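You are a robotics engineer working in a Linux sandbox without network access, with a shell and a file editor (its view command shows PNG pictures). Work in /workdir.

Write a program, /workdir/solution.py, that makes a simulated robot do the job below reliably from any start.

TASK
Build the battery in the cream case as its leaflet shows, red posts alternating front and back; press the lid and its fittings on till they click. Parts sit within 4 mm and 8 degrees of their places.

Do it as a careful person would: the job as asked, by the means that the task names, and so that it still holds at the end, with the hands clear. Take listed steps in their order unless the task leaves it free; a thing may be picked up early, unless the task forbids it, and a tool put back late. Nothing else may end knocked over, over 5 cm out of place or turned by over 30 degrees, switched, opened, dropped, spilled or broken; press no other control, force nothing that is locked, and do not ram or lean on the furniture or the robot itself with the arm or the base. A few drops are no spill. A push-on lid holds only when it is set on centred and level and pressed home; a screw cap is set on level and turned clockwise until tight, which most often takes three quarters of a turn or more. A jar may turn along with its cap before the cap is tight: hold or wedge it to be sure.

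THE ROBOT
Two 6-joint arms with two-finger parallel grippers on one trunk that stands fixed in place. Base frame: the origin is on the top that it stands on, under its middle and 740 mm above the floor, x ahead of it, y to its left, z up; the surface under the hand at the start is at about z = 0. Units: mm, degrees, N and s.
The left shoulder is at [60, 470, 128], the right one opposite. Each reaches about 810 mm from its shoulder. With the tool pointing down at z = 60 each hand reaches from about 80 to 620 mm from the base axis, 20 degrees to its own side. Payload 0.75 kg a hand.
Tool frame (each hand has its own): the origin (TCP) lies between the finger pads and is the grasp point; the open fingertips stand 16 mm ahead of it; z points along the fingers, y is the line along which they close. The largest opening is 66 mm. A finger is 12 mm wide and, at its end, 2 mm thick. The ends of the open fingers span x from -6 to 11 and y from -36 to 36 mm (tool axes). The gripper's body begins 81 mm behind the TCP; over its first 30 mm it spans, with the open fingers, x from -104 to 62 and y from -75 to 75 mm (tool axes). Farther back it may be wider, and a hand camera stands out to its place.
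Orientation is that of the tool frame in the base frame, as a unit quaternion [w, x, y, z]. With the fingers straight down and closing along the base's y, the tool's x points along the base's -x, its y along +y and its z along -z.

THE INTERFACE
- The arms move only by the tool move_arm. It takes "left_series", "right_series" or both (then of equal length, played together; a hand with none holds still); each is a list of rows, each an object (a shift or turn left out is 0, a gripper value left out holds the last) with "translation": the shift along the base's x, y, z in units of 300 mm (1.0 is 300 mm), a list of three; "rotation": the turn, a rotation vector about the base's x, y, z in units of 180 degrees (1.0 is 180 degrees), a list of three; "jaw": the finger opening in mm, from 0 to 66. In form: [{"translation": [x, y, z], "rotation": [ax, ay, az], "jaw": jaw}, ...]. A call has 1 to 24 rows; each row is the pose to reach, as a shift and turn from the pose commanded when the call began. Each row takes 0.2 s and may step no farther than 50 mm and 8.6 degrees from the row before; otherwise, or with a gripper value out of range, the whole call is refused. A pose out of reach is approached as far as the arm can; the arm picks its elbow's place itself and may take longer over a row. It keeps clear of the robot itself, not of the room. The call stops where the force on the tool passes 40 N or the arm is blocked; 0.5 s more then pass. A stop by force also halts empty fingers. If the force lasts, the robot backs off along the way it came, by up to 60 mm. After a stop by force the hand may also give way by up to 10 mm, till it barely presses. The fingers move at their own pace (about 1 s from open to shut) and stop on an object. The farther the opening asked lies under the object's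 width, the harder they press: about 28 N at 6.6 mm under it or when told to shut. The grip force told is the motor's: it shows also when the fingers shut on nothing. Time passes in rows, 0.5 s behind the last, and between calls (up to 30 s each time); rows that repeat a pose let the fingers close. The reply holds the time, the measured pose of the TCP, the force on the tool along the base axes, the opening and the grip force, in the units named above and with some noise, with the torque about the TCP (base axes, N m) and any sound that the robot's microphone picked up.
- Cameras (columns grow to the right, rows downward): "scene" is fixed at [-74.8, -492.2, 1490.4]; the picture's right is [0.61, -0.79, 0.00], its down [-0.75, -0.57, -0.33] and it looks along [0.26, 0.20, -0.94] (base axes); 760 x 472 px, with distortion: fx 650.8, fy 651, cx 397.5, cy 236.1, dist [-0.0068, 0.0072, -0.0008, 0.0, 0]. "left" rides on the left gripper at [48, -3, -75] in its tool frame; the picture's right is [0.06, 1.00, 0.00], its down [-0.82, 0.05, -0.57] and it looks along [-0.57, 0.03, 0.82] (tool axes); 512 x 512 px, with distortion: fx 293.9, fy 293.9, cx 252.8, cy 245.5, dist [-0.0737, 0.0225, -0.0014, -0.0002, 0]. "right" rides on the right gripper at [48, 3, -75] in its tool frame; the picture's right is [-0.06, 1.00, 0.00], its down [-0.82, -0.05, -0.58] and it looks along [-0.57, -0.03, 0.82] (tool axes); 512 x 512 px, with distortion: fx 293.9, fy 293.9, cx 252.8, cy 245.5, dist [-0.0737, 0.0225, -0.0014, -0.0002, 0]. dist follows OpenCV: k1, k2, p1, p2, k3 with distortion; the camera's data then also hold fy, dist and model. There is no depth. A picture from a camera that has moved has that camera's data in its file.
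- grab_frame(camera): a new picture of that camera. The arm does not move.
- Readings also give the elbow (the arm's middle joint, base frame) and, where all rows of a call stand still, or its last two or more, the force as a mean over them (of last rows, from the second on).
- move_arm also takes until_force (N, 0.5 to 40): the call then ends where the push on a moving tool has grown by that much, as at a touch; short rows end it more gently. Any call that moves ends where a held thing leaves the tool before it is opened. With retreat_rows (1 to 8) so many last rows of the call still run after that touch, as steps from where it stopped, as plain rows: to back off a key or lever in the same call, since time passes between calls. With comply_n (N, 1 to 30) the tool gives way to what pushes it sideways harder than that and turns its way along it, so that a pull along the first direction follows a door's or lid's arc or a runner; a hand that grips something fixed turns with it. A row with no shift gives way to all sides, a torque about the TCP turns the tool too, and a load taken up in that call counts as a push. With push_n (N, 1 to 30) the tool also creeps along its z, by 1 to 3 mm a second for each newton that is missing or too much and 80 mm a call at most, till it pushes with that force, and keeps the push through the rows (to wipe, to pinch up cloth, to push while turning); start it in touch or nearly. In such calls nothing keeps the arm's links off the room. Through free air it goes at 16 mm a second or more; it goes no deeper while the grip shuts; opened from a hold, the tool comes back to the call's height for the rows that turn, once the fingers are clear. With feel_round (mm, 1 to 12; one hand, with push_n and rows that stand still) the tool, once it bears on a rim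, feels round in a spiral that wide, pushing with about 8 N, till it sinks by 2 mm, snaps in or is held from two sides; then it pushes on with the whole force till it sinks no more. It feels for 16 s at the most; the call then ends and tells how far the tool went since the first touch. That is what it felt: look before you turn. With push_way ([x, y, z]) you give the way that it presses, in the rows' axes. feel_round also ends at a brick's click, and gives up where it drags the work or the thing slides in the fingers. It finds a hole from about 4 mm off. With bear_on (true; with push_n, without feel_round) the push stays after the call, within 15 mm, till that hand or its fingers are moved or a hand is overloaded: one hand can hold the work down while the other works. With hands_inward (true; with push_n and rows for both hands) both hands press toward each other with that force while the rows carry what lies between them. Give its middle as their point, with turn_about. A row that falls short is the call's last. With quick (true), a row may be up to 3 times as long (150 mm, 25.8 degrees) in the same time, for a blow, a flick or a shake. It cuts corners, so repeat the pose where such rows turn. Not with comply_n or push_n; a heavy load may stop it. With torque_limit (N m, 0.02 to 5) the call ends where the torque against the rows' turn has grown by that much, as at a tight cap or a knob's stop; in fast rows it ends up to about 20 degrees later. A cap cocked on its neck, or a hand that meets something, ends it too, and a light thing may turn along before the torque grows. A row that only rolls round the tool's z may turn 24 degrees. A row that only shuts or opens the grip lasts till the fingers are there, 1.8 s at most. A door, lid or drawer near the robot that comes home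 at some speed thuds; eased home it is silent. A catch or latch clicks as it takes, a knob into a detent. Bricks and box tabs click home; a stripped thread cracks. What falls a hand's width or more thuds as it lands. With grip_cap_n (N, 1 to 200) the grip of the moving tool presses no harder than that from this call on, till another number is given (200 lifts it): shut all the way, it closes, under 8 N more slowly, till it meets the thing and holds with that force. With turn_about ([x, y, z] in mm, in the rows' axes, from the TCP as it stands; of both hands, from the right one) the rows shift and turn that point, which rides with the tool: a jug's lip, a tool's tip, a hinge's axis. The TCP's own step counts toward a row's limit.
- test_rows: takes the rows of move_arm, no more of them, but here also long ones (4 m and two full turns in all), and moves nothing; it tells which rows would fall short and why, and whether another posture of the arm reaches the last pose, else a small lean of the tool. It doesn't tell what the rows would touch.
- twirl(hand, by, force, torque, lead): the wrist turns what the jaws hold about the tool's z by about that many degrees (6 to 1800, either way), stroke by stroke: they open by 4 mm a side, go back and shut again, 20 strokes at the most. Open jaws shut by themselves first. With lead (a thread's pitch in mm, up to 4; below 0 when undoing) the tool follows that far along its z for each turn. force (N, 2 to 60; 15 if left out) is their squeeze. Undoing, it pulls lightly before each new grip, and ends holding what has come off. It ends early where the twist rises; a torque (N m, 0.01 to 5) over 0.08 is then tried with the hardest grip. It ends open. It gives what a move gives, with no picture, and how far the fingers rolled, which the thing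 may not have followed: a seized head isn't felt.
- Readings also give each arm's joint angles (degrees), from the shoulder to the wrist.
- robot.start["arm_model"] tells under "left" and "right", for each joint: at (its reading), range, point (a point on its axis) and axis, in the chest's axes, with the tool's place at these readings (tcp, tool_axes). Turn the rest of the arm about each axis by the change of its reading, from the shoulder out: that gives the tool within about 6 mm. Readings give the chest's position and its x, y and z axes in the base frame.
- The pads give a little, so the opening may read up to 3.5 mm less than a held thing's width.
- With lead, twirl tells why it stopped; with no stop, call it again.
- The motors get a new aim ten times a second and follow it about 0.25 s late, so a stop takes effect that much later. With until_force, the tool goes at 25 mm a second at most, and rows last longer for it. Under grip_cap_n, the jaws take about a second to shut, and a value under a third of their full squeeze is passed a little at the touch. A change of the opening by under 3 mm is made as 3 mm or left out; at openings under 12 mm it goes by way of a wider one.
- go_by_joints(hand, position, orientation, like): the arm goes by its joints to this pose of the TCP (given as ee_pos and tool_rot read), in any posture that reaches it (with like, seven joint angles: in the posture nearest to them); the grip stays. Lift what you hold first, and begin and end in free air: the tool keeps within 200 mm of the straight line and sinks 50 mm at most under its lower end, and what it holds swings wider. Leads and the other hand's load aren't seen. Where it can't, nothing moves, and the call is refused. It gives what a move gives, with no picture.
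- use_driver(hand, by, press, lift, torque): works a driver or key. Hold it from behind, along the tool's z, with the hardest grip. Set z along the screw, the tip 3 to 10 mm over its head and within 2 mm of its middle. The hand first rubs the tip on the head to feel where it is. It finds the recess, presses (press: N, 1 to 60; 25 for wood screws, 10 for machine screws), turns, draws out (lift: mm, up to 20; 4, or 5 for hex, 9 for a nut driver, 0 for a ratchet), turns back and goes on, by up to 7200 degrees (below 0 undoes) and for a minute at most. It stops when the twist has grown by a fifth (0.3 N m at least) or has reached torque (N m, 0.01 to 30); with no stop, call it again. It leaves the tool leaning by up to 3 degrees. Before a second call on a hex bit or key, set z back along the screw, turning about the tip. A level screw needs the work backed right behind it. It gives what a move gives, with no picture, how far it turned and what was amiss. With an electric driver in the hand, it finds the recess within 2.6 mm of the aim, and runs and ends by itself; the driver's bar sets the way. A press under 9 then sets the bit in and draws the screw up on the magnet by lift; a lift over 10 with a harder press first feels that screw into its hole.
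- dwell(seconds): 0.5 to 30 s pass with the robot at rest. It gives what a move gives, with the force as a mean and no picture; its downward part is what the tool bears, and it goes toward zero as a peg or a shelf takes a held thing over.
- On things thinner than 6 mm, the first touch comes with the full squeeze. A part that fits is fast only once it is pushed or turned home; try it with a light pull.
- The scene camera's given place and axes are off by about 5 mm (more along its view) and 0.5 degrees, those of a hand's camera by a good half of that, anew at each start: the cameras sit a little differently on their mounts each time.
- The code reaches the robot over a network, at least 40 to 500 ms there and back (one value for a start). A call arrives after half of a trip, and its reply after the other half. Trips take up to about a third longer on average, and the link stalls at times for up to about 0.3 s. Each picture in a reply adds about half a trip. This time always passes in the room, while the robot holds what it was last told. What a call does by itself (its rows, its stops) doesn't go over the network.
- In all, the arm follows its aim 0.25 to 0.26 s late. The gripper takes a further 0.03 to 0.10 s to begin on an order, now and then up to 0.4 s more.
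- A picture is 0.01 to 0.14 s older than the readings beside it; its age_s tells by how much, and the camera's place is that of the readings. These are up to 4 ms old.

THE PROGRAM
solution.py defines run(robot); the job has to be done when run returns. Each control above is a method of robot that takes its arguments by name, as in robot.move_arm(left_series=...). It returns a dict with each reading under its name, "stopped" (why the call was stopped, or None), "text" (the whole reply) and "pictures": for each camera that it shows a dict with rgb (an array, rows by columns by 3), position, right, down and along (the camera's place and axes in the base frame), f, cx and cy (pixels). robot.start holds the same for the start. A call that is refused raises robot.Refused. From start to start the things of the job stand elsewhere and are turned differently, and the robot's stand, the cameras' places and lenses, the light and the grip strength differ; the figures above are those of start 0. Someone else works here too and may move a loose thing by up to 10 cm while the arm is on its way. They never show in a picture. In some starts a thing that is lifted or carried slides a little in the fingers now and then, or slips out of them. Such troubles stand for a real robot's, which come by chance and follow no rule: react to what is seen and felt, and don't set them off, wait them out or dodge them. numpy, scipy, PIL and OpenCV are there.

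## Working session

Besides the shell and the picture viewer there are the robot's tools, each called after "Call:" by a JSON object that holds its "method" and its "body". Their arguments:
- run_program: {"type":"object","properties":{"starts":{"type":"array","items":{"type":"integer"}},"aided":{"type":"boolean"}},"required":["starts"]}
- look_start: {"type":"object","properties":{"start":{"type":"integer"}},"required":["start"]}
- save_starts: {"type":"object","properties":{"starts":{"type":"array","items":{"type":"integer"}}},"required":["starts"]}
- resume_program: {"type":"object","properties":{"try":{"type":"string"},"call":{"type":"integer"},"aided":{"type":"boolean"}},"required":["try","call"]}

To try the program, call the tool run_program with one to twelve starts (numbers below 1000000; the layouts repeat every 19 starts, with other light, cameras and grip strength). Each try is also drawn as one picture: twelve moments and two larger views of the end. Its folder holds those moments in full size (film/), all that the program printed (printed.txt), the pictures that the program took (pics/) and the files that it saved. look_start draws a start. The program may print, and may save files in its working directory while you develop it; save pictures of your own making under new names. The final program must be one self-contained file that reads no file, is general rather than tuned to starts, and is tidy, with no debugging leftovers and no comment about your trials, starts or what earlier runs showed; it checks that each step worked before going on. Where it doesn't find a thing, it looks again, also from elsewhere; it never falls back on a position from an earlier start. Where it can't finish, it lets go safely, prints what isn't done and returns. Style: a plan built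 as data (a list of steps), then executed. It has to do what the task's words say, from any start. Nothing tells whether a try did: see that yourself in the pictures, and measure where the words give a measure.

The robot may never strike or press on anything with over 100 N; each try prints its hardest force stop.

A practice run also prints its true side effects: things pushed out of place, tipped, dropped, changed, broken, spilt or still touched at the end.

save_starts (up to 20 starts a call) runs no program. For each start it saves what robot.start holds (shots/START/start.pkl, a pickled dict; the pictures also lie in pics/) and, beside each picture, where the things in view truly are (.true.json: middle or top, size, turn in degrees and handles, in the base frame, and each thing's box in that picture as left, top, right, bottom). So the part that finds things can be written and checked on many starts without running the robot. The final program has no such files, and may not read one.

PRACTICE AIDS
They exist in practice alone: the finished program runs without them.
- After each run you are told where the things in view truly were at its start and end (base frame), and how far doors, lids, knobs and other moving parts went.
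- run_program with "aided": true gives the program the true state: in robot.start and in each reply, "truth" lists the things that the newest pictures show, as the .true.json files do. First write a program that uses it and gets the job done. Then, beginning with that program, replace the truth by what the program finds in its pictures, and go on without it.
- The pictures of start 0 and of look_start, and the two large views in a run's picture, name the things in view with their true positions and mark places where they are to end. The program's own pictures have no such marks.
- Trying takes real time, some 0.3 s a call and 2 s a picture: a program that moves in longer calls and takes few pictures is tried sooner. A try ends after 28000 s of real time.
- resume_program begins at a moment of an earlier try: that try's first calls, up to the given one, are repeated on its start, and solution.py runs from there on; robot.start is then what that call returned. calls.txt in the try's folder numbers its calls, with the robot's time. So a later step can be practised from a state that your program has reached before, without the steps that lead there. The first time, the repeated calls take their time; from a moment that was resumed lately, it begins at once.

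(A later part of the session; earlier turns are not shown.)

```bash
cd /workdir; ls dev dev/parts; wc -l dev/parts/*
```

```text
## context 5
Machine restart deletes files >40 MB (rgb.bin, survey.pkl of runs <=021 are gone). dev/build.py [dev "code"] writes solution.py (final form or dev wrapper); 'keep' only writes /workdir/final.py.
Elbow lands +-0.2 deg with any profile; j1/j5 land +-0.06/0.08 with dying dither (.6,-.6,.5,...,0). Reply quaternion is rounded (0.06 deg noise) -> picture q differs by up to .09.
Each click part gives exactly one 'snap'. 019_start14 failure = false 'case lost' + re-find 2 cells off. In-hand link pitch drifts by repeated refine.
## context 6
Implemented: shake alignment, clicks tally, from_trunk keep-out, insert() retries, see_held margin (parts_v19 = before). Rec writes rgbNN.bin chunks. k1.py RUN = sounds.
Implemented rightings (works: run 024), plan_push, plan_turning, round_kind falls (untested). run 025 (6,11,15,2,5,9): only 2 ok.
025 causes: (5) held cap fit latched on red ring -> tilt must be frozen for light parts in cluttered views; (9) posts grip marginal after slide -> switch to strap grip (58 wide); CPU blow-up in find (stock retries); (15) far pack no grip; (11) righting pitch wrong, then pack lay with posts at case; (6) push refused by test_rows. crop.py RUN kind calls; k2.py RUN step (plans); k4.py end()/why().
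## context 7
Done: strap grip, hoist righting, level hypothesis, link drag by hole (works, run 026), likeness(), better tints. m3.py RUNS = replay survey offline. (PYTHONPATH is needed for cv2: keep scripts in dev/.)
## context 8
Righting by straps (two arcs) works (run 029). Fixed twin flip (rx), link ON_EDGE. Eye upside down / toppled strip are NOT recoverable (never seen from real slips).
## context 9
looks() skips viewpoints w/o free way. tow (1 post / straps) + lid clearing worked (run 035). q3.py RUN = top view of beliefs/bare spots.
dev:
__pycache__
arm.py
build.py
crop.py
dims.py
e1.py
e2.py
e3.py
e4.py
e5.py
e81.py
e82.py
e83.py
e84.py
e85.py
e86.py
e87.py
e88.py
e9.py
e90.py
e91.py
e92.py
e93.py
e94.py
ed.py
exp1.py
exp2.py
exp3.py
f1.py
f2.py
f3.py
f4.py
f5.py
f6.py
g1.py
g2.pkl
g2.py
g3.py
g4.py
g5.pkl
g5.py
g6.py
g7.py
g8.py
g9.py
geo.py
gt.py
h1.py
h10.py
h11.py
h12.py
h13.py
h14.py
h15.py
h16.py
h17.py
h2.py
h3.py
h4.py
h5.py
h6.py
h7.py
h8.py
h9.py
i1.py
i2.py
j1.py
j2.py
j3.py
j4.py
j5.py
k1.py
k2.py
k3.py
k4.py
k5.py
k6.py
k7.py
kin.py
lab.py
m1.py
m2.py
m3.py
m4.py
m5.py
mc.py
mont.py
n.sh
parts
parts_v19
parts_v25
parts_v28
parts_v30
pr1.py
q1.py
q2.py
q3.py
q4.py
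r1.py
r10.py
r2.py
r3.py
r4.py
r5.py
r6.py
r7.py
r8.py
r9.py
rec.py
show.py
st.py
t1.py
t2.py
tr.py
util.py
vis.py
wrap.py
zoom.py

dev/parts:
p1_geometry.py
p2_vision.py
p3_arm.py
p4_shapes.py
p5_planning.py
p6_bench.py
p6a_find.py
p7_hands.py
p8_scout.py
p9_job.py
   205 dev/parts/p1_geometry.py
   277 dev/parts/p2_vision.py
   214 dev/parts/p3_arm.py
    96 dev/parts/p4_shapes.py
   152 dev/parts/p5_planning.py
   161 dev/parts/p6_bench.py
   212 dev/parts/p6a_find.py
   470 dev/parts/p7_hands.py
   219 dev/parts/p8_scout.py
   267 dev/parts/p9_job.py
  2273 total
```

```bash
cd /workdir/dev; cat parts/p5_planning.py parts/p6_bench.py
```

```text
# ---------------------------------------------------------------- grips and the room they need

UPRIGHT = np.eye(4)
PADS, TIPS = np.array([2.7, 0, 11]), np.array([2.7, 0, 16])


class Grip:
    """A way to hold a part: the turns of the hand, the place of the pads' middle, the fingertips' lowest height,
    the width held and how much wider the fingers open for it. The hand may lean along the part, roll across
    it and slide along it. All this is given for the part as it rests."""

    def __init__(self, yaws, pads, tips, width, extra, lean=40, rolls=(0,), slides=(0,), rest=UPRIGHT):
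        self.width, self.opening, self.holds = width, min(width + extra, 66), []
        for lean, roll, slide, yaw in itertools.product(range(-lean, lean + 1, 10), rolls, slides, yaws):
            R = pointing(yaw, lean) @ rx(np.radians(roll))
            reach = (pads[2] - tips - abs(R[2, :2]) @ (5.75, self.opening / 2 + 2)) / -R[2, 2]
            if reach > 2:
                cost = (lean / 20) ** 2 + abs(roll) / 7 + abs(slide) / 15
                self.holds.append((inv(rest) @ pose(R, np.add(pads, (slide, 0, 0)) - R @ (2.7, 0, 16 - reach)), cost))


class Kind:
    """A sort of part: its shape and colours, the turns that leave it alike, how it is held, a red mark that
    tells its ends apart, the poses other than standing in which it may come to rest (a small part is stood up by
    way of the first), and the moves that leave it looking much alike."""

    def __init__(self, shape, colours, turns, grips, spare_grips=(), load=0., mark=None, falls=(), twins=()):
        self.shape, self.colours, self.turns, self.mark, self.load = shape, colours, turns, mark, load
        self.grips, self.spare_grips, self.falls, self.twins = list(grips), list(spare_grips), list(falls), list(twins)
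        self.points = shape.edge_points(np.array([0, 0, 1e3]))[::4, :3]
        self.middle = np.array([0, 0, self.points[:, 2].max() / 2])
        self.span = np.linalg.norm(self.points, axis=1).max()
        self.round, self.small = len(turns) > 2, self.span < 50


def lying(axis, degrees, height, middle):
    """A part turned over, with a point of its upright axis at a height above the table."""
    R = axis(np.radians(degrees))
    return pose(R, (0, 0, height) - R @ (0, 0, middle))


def round_kind(shape, colours, width, height, pads, tips):
    turns, side, flip = range(0, 360, 30), lying(ry, 90, width / 2, height / 2), lying(rx, 180, height, 0)
    spare = [Grip(turns, (0, 0, pads), pads - 7, width, 9, 50),
             Grip((0, 180), (pads - height / 2, 0, width / 2), 1.8, width, 13, 50, slides=(0, .4 * height - .8 * pads), rest=side)]
    return Kind(shape, colours, turns, [Grip(turns, (0, 0, pads), tips, width, 13)], spare, falls=[side, flip], twins=[flip])


def towing_grip(sides, yaws, leans, width, extra):
    """A grip from the side round a pack's posts, or round one of them."""
    grip = Grip((), (), 0, width, extra)
    for side, yaw, lean, way in itertools.product(sides, yaws, leans, (-1, 1)):
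        R, z = pointing(yaw, way * lean), 97 if side else np.interp(lean, (75, 120), (87, 99))
        grip.holds.append((pose(R, (0, side * POST_Y, z) - R @ PADS), abs(side) + abs(R[1, 2]) + ((lean - 80) / 30) ** 2))
    return grip


TOWING = [towing_grip((0,), (0, 180), range(45, 121, 15), 58, 8), towing_grip((-1, 1), range(0, 360, 20), (55, 75, 92), 8, 16)]
METAL = ('lead', 'dark')
ON_EDGE = lying(rx, 90, 8.5, 5)
STRIP_FALLS = [lying(ry, 90, 39, 10), lying(rx, 90, 9, 10), lying(rx, -90, 9, 10), lying(rx, 180, 10, 10)]
KINDS = {
    'case': Kind(case_shape(), METAL + ('cream', 'blue', 'red'), (0,), [], twins=[place(x) for x in (-28, 28, -56, 56)]),
    'lid': Kind(lid_shape(), ('blue', 'dark', 'red'), (0,), [Grip((0, 180), (-4, 9, 34.5), 29.5, 26, 12, 20)],
                load=.4, mark=(-70, -POST_Y - 11.5, 27)),
    'pack': Kind(pack_shape(), METAL + ('red', 'cream'), (0,), [Grip((0, 180), (0, 0, 85), 79.5, 58, 8, 20)],
                 [Grip((0, 180), (0, 0, 60), 49, 23, 22, 50, slides=(-24, 0, 24), rest=place(yaw=90)), Grip((0, 180), (0, 0, 85), 78, 58, 8)],
                 load=1., mark=(0, -POST_Y, 81),
                 falls=[lying(axis, side * tilt, height, 52) for side in (-1, 1)
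                        for axis, tilt, height in ((ry, 90, 13), (ry, 79, 24), (ry, 58, 38), (ry, 30, 51), (rx, 90, 37))]),
    'strip': Kind(strip_shape(), ('yellow',), (0, 180), [Grip((0, 180), (0, 0, 15.5), 10.5, 18, 13)],
                  [Grip((0, 180), (0, 0, 15), 9, 18, 9, slides=(-25, 0, 25)),
                   Grip((0, 180), (0, 0, 14), 2.5, 21, 9, 20, (-28, 28), (-25, 0, 25)),
                   *(Grip((0, 180), (-28, 0, 9), 2, width, 13, 50, rest=rest) for width, rest in zip((20, 20, 18), STRIP_FALLS[1:]))],
                  falls=STRIP_FALLS),
    'link': Kind(link_shape(), METAL, (0, 180), [Grip((0, 180), (0, 0, 7), 2.5, 17, 13)],
                 [Grip((90, 270), (0, 0, 7), 2.5, 46, 11), Grip((0, 180), (0, 0, 7.5), 2.5, 17, 8, slides=(-14, 0, 14)),
                  Grip((0, 180), (0, 0, 9), 2, 18, 8, 20, (-14, 14), (-14, 0, 14)), Grip((0, 180), (0, 0, 10), 5, 10, 13, 20, rest=ON_EDGE),
                  Grip((90, 270), (0, -3.5, 8.5), 2.3, 46, 11, 50, rest=ON_EDGE)],
                 falls=[ON_EDGE], twins=[ON_EDGE]),
    'pillar': round_kind(pillar_shape(), METAL, 15, 40, 29, 21),
    'eye': round_kind(eye_shape(), ('green',), 16.6, 20, 13, 9),
    'red cap': round_kind(cap_shape((.35, -.67, -.65), 11.8), ('red',), 24, 23, 16, 9),
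    'black cap': round_kind(cap_shape(-BRIGHT, 12), METAL, 24, 23, 16, 9),
}

# The gripper's rail, motor, cameras and wrist as boxes in the tool's frame.
HAND_BODY = [((-18, -75, -100), (20, 75, -70)), ((-35, -40, -105), (35, 40, -90)), ((42, -9, -95), (62, 9, -73)),
             ((-112, -25, -140), (-60, 25, -93)), ((-40, -30, -215), (25, 30, -105))]


@functools.lru_cache(64)
def hand_points(width):
    """Points on the gripper, each with the room it is to keep."""
    points = []
    for z in (16, 11, 6, 0, -8, -17, -27, -38, -50, -62):
        x0, x1, y0, y1 = (np.interp(-z, -np.array(FINGER)[:, 0], column) for column in np.array(FINGER)[:, 1:].T)
        points += [(x, side * (width / 2 + y), z, np.interp(-z, (-16, 20), (1, 3)))
                   for side in (-1, 1) for x in np.linspace(x0, x1, 3 if z > -20 else 4) for y in (y0, y1)]
    for low, high in HAND_BODY:
        axes = [np.linspace(a, b, int((b - a) / 22) + 2) for a, b in zip(low, high)]
        grid = np.stack(np.meshgrid(*axes), -1).reshape(-1, 3)
        points += [(*p, 7) for p in grid[((grid == low) | (grid == high)).any(1)]]
    return np.array(points)


OPEN_HAND = hand_points(66)
RAIL = np.array([(x, y, z) for x in (-18, 20) for y in range(-75, 76, 15) for z in (-100, -70)] + [(2.7, -18, 16), (2.7, 18, 16)])


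def from_trunk(T):
    """How far the fingers and their rail keep from where the robot surely would not let them go, round its
    shoulders and its mast. Up to 20 mm from there it may refuse too."""
    points = apply(T, RAIL)[:, :2]
    return min(np.hypot(*(points - (x, y)).T).min() - radius for x, y, radius in ((60, -470, 103), (60, 470, 103), (0, 0, 62)))


def room(points, T, obstacles):
    """What is left at each point, moved by T, of the room it is to keep; 20 mm count as plenty."""
    world = apply(T, points[:, :3])
    low, high = world.min(0) - 30, world.max(0) + 30
    left = np.full(len(points), 20.)
    for shape, where, span in obstacles:
        if (where[:3, 3] > low - span).all() and (where[:3, 3] < high + span).all():
            near = np.linalg.norm(world - where[:3, 3], axis=1) < span + 30
            if near.any():
                left[near] = np.minimum(left[near], shape.distance(apply(inv(where), world[near])) - points[near, 3])
    return left


def strain(arm, T):
    """0 for an easy posture, growing toward the ends of the joints' ranges, and infinite beyond them."""
    q = arm.model.joints(T)
    spare = np.degrees(np.minimum(q - LOWEST, HIGHEST - q))
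    if spare.min() < 0 or arm.elbow_room(q) < 5 or apart(arm.model.tool(q), T)[0] > 1:
        return np.inf
    return ((1 - spare / (10, 10, 25, 10, 15, 12)).clip(0) ** 2).sum() * 3


def tipped(T, tilt=0., lift=14.):
    """The pose of a fallen pack once it has been tipped up over its lower edge to that tilt, and lifted."""
    side = np.sign(T[2, 0])
    R, edge = rz(np.arctan2(-T[0, 1], T[1, 1])) @ ry(-side * np.radians(tilt)), (-11.5 * side, 0, 0)
    return pose(R, apply(T, edge) - R @ edge + (0, 0, lift - 36 * abs(T[2, 1])))


def backed(T, gap):
    """The pose drawn back from what it grips, as nearly straight up as the fingers' faces allow."""
    way = (0, 0, 1) - T[2, 1] * T[:3, 1]
    return shifted(T, *way * gap / way[2])


# ---------------------------------------------------------------- what lies on the bench

class Part:
    """A thing of the job: its pose, unless it is lost, and what it is fitted to."""

    def __init__(self, kind):
        self.kind, self.T, self.lost = kind, None, True
        self.on, self.seat = None, None
        self.tried = []

    @property
    def shape(self):
        return KINDS[self.kind].shape

    @property
    def solid(self):
        return self.shape, self.T, KINDS[self.kind].span

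    @property
    def on_face(self):
        return self.kind == 'pack' and abs(self.T[2, 0]) > .37

    @property
    def middle(self):
        return apply(self.T, KINDS[self.kind].middle)


class Bench:
    """The two arms and all that is known to stand on the bench."""

    def __init__(self, robot, kinds):
        self.left, self.right = Arm(robot, 'left'), Arm(robot, 'right')
        self.parts = [Part(kind) for kind in ['case'] + kinds]
        self.case, self.lid = self.parts[0], self.parts[1 + kinds.index('lid')]
        self.tape, self.spots, self.strays = np.inf, np.zeros((0, 3)), []
        self.enclose(place(y=self.right.wall), [(-900, 900, 520)])

    def other(self, arm):
        return self.left if arm is self.right else self.right

    def loose(self, kind=None):
        return [part for part in self.parts if part.on is None and kind in (None, part.kind)]

    def base(self, step):
        return self.lid if step.on == 'lid' else self.case

    def known(self, but=None):
        return [part for part in self.parts if not part.lost and part is not but]

    def enclose(self, wall, boards):
        """Notes what is fixed: the table, the robot's mast and feet, the wall, and the leaflets, which lean back."""
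        table, side, leaflets, lean = Shape(), Shape(), Shape(), np.radians(24)
        table.box(-900, 900, -900, 900, -100, 0)
        table.cylinder(0, 0, 55, 0, 600)
        for x, y, _ in SHOULDER.values():
            table.cylinder(x, y, 100, 0, 20)
            table.cylinder(x, y, 70, 0, 170)
        side.box(-900, 900, -300, 0, 0, 900)
        for y0, y1, x in boards:
            leaflets.box(x * np.cos(lean), x + 200, y0, y1, 0, x * np.sin(lean) + 330)
        self.fixtures = [(table, np.eye(4), 2e3), (side, wall, 2e3), (leaflets, pose(ry(lean)), 2e3)]
        self.right.wall = apply(wall, [(-100, 0, 0), (60, 0, 0)])[:, 1].max()

    def measure(self, chart):
        """Takes from a chart of the whole bench where the mat ends, the tape that bounds this workplace, and bare spots."""
        seen = chart.count(COLOURS, 0) + .01
        mat = cv2.morphologyEx(np.uint8(chart.count(('mat',), 0) / seen > .2), cv2.MORPH_OPEN, np.ones((4, 4)))
        x, y = chart.floor[0, :, 0], chart.floor[:, 0, 1]
        ends = y[mat.argmax(0)]
        near, far = (np.median(ends[abs(x - at) < 80]) for at in (260, 440))
        slope = np.clip((far - near) / 180, -.08, .08)
        feet = np.maximum(x[-1 - mat[:, ::-1].argmax(1)], 500)
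        feet = cv2.morphologyEx(cv2.medianBlur(np.float32(feet), 5), cv2.MORPH_CLOSE, np.ones((91, 1)))
        feet = feet.ravel()[:len(y) // 10 * 10].reshape(-1, 10).min(1) // 6 * 6
        cuts = np.r_[0, np.nonzero(np.diff(feet))[0] + 1, len(feet)]
        self.enclose(place(260, near, 0, np.degrees(slope)), [(y[10 * i], y[10 * j - 1] + 2, feet[i]) for i, j in zip(cuts, cuts[1:])])
        stripe = (chart.count(('yellow',), 0) / seen > .5).mean(1) * (y > 100)
        self.tape = y[stripe.argmax()] if stripe.max() > .15 else np.inf
        for part in self.known():
            if abs(part.T[2, 3]) < 3:
                mat |= chart.covered([part.solid], 24 if part in (self.case, self.lid) else 12)
        clear = np.minimum(cv2.distanceTransform(mat, cv2.DIST_L2, 3) * chart.CELL, x + 20)
        self.spots = np.dstack([chart.floor[..., :2], clear])[::8, ::8].reshape(-1, 3)

    def note_strays(self, chart):
        """Takes from a chart the small things of the next workplace that stand near a fallen pack."""
        fallen = [part.solid for part in self.known() if part.on_face]
        own = np.any([chart.covered([part.solid for part in self.known()], 2, height) for height in (10, 22, 34, 46)], 0)
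        free = chart.covered(fallen, 110) & ~own & (chart.floor[..., 1] > self.tape + 12)
        self.strays = chart.strays(free) if free.any() else []

    def is_bare(self, points):
        """Whether there is only mat, or a known part, under all of these points."""
        return (np.linalg.norm(points[:, None, :2] - self.spots[:, :2], axis=2) < self.spots[:, 2]).any(1).all()

    def obstacles(self, but=None):
        return self.fixtures + [part.solid for part in self.known(but)] + self.strays

    def is_taken(self, kind, T, but=None):
        """Whether a part at T would lie within another."""
        core = apply(T, KINDS[kind].middle + .6 * (KINDS[kind].points - KINDS[kind].middle))
        return any((other.shape.distance(apply(inv(other.T), core)) < 0).mean() > .15 for other in self.known(but))

    def neighbours(self, T, views, but=None):
        """The parts that may hide a thing at T in these views."""
        eyes = np.array([view.T[:3, 3] for view in views])
        rays = (eyes[:, None] + np.linspace(.4, 1, 8)[:, None] * (T[:3, 3] - eyes)[:, None]).reshape(-1, 3)
        return [(other.shape, other.T) for other in self.known(but) if np.linalg.norm((rays - other.T[:3, 3])[:, :2], axis=1).min() < 110]

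    def put(self, part, T):
        """Notes a part's pose, and that of all that is fitted to it."""
        part.T, part.lost = twist(untwist(T)), False
        for other in self.parts:
            if other.on is part:
                self.put(other, part.T @ other.seat)

    def lose(self, part):
        part.lost = True
        for other in self.parts:
            if other.on is part:
                self.lose(other)

    def fit(self, part, T, views, mm, good=.5):
        """The part's best pose within about that many millimetres of T."""
        kind, fallen = KINDS[part.kind], tilt_of(T) > 20
        height, rock = (mm, .7 * mm) if part.kind == 'pack' else (.3, 2) if fallen else (.6, .5)
        world = carried(spread((mm, mm, height), (rock, rock, 1.5 * mm)), pose(T[:3, :3].T, kind.middle))
        free = np.diag([1, 1, 1, 1, 1, not kind.round])
        others = self.neighbours(T, views, part)
        fit = locate(views, part.shape, T, free @ world @ free + spread(.01, .01), others, good + .15 * fallen,
                     widths=(6, 4, 3, 2, 1.5, 1, 1)[2 * (mm < 4):])
        if part.kind == 'pack' and tilt_of(fit.T) < 6:
            level = place(*apply(fit.T, (0, 0, 85)) - (0, 0, 85), yaw_of(fit.T))
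            level = refine(views, part.shape, level, spread(2, (.3, .3, 2)), others)
            return level if level.score > fit.score - .05 else fit
        return fit

    def likeness(self, part, T, views):
        """The share of a part's edges that is found at T in pictures from afar, which need not quite agree."""
        fits = [refine([view], part.shape, T, spread(1.5, .01), self.neighbours(T, views, part), widths=(2, 1.5, 1)) for view in views]
        return sum(fit.score * fit.count for fit in fits) / max(sum(fit.count for fit in fits), 150)

    def confirm(self, part, views, mm):
        """Notes where exactly these pictures show a part; the last of them has to show it by itself."""
        kind, fit = KINDS[part.kind], self.fit(part, part.T, views, mm)
        if kind.small and (fit.score < .5 or len(part.tried) > 1):
            poses = [place(*apply(fit.T, kind.middle)[:2], 0, yaw) @ rest for rest in [UPRIGHT] + kind.falls
                     for yaw in range(0, 360, 360 if kind.round and abs(rest[2, 2]) > .9 else 30)]
            other = max((self.fit(part, T, views, 4, -1) for T in poses if T[:3, 2] @ fit.T[:3, 2] < .5), key=lambda other: other.evidence)
            note('  otherwise', part.kind, round(fit.score, 2), fit.count, round(other.score, 2), other.count, round(tilt_of(other.T)))
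            if other.score > .55 and other.evidence > fit.evidence + .12 * other.count:
                self.put(part, other.T)
                raise Trouble('the %s has fallen over' % part.kind)
        last = refine(views[-1:], part.shape, fit.T, spread(.7, .1), self.neighbours(fit.T, views, part), widths=(1.5, 1))
        note('confirm', part.kind, round(fit.score, 2), fit.count, round(last.score, 2), last.count, tw(inv(part.T) @ fit.T))
        if fit.score < (.38 if mm > 2 else .3) or (last.count > 30 and last.score < .28):
            self.lose(part)
            raise Trouble('the %s is not where it was' % part.kind)
        self.put(part, fit.T)
```

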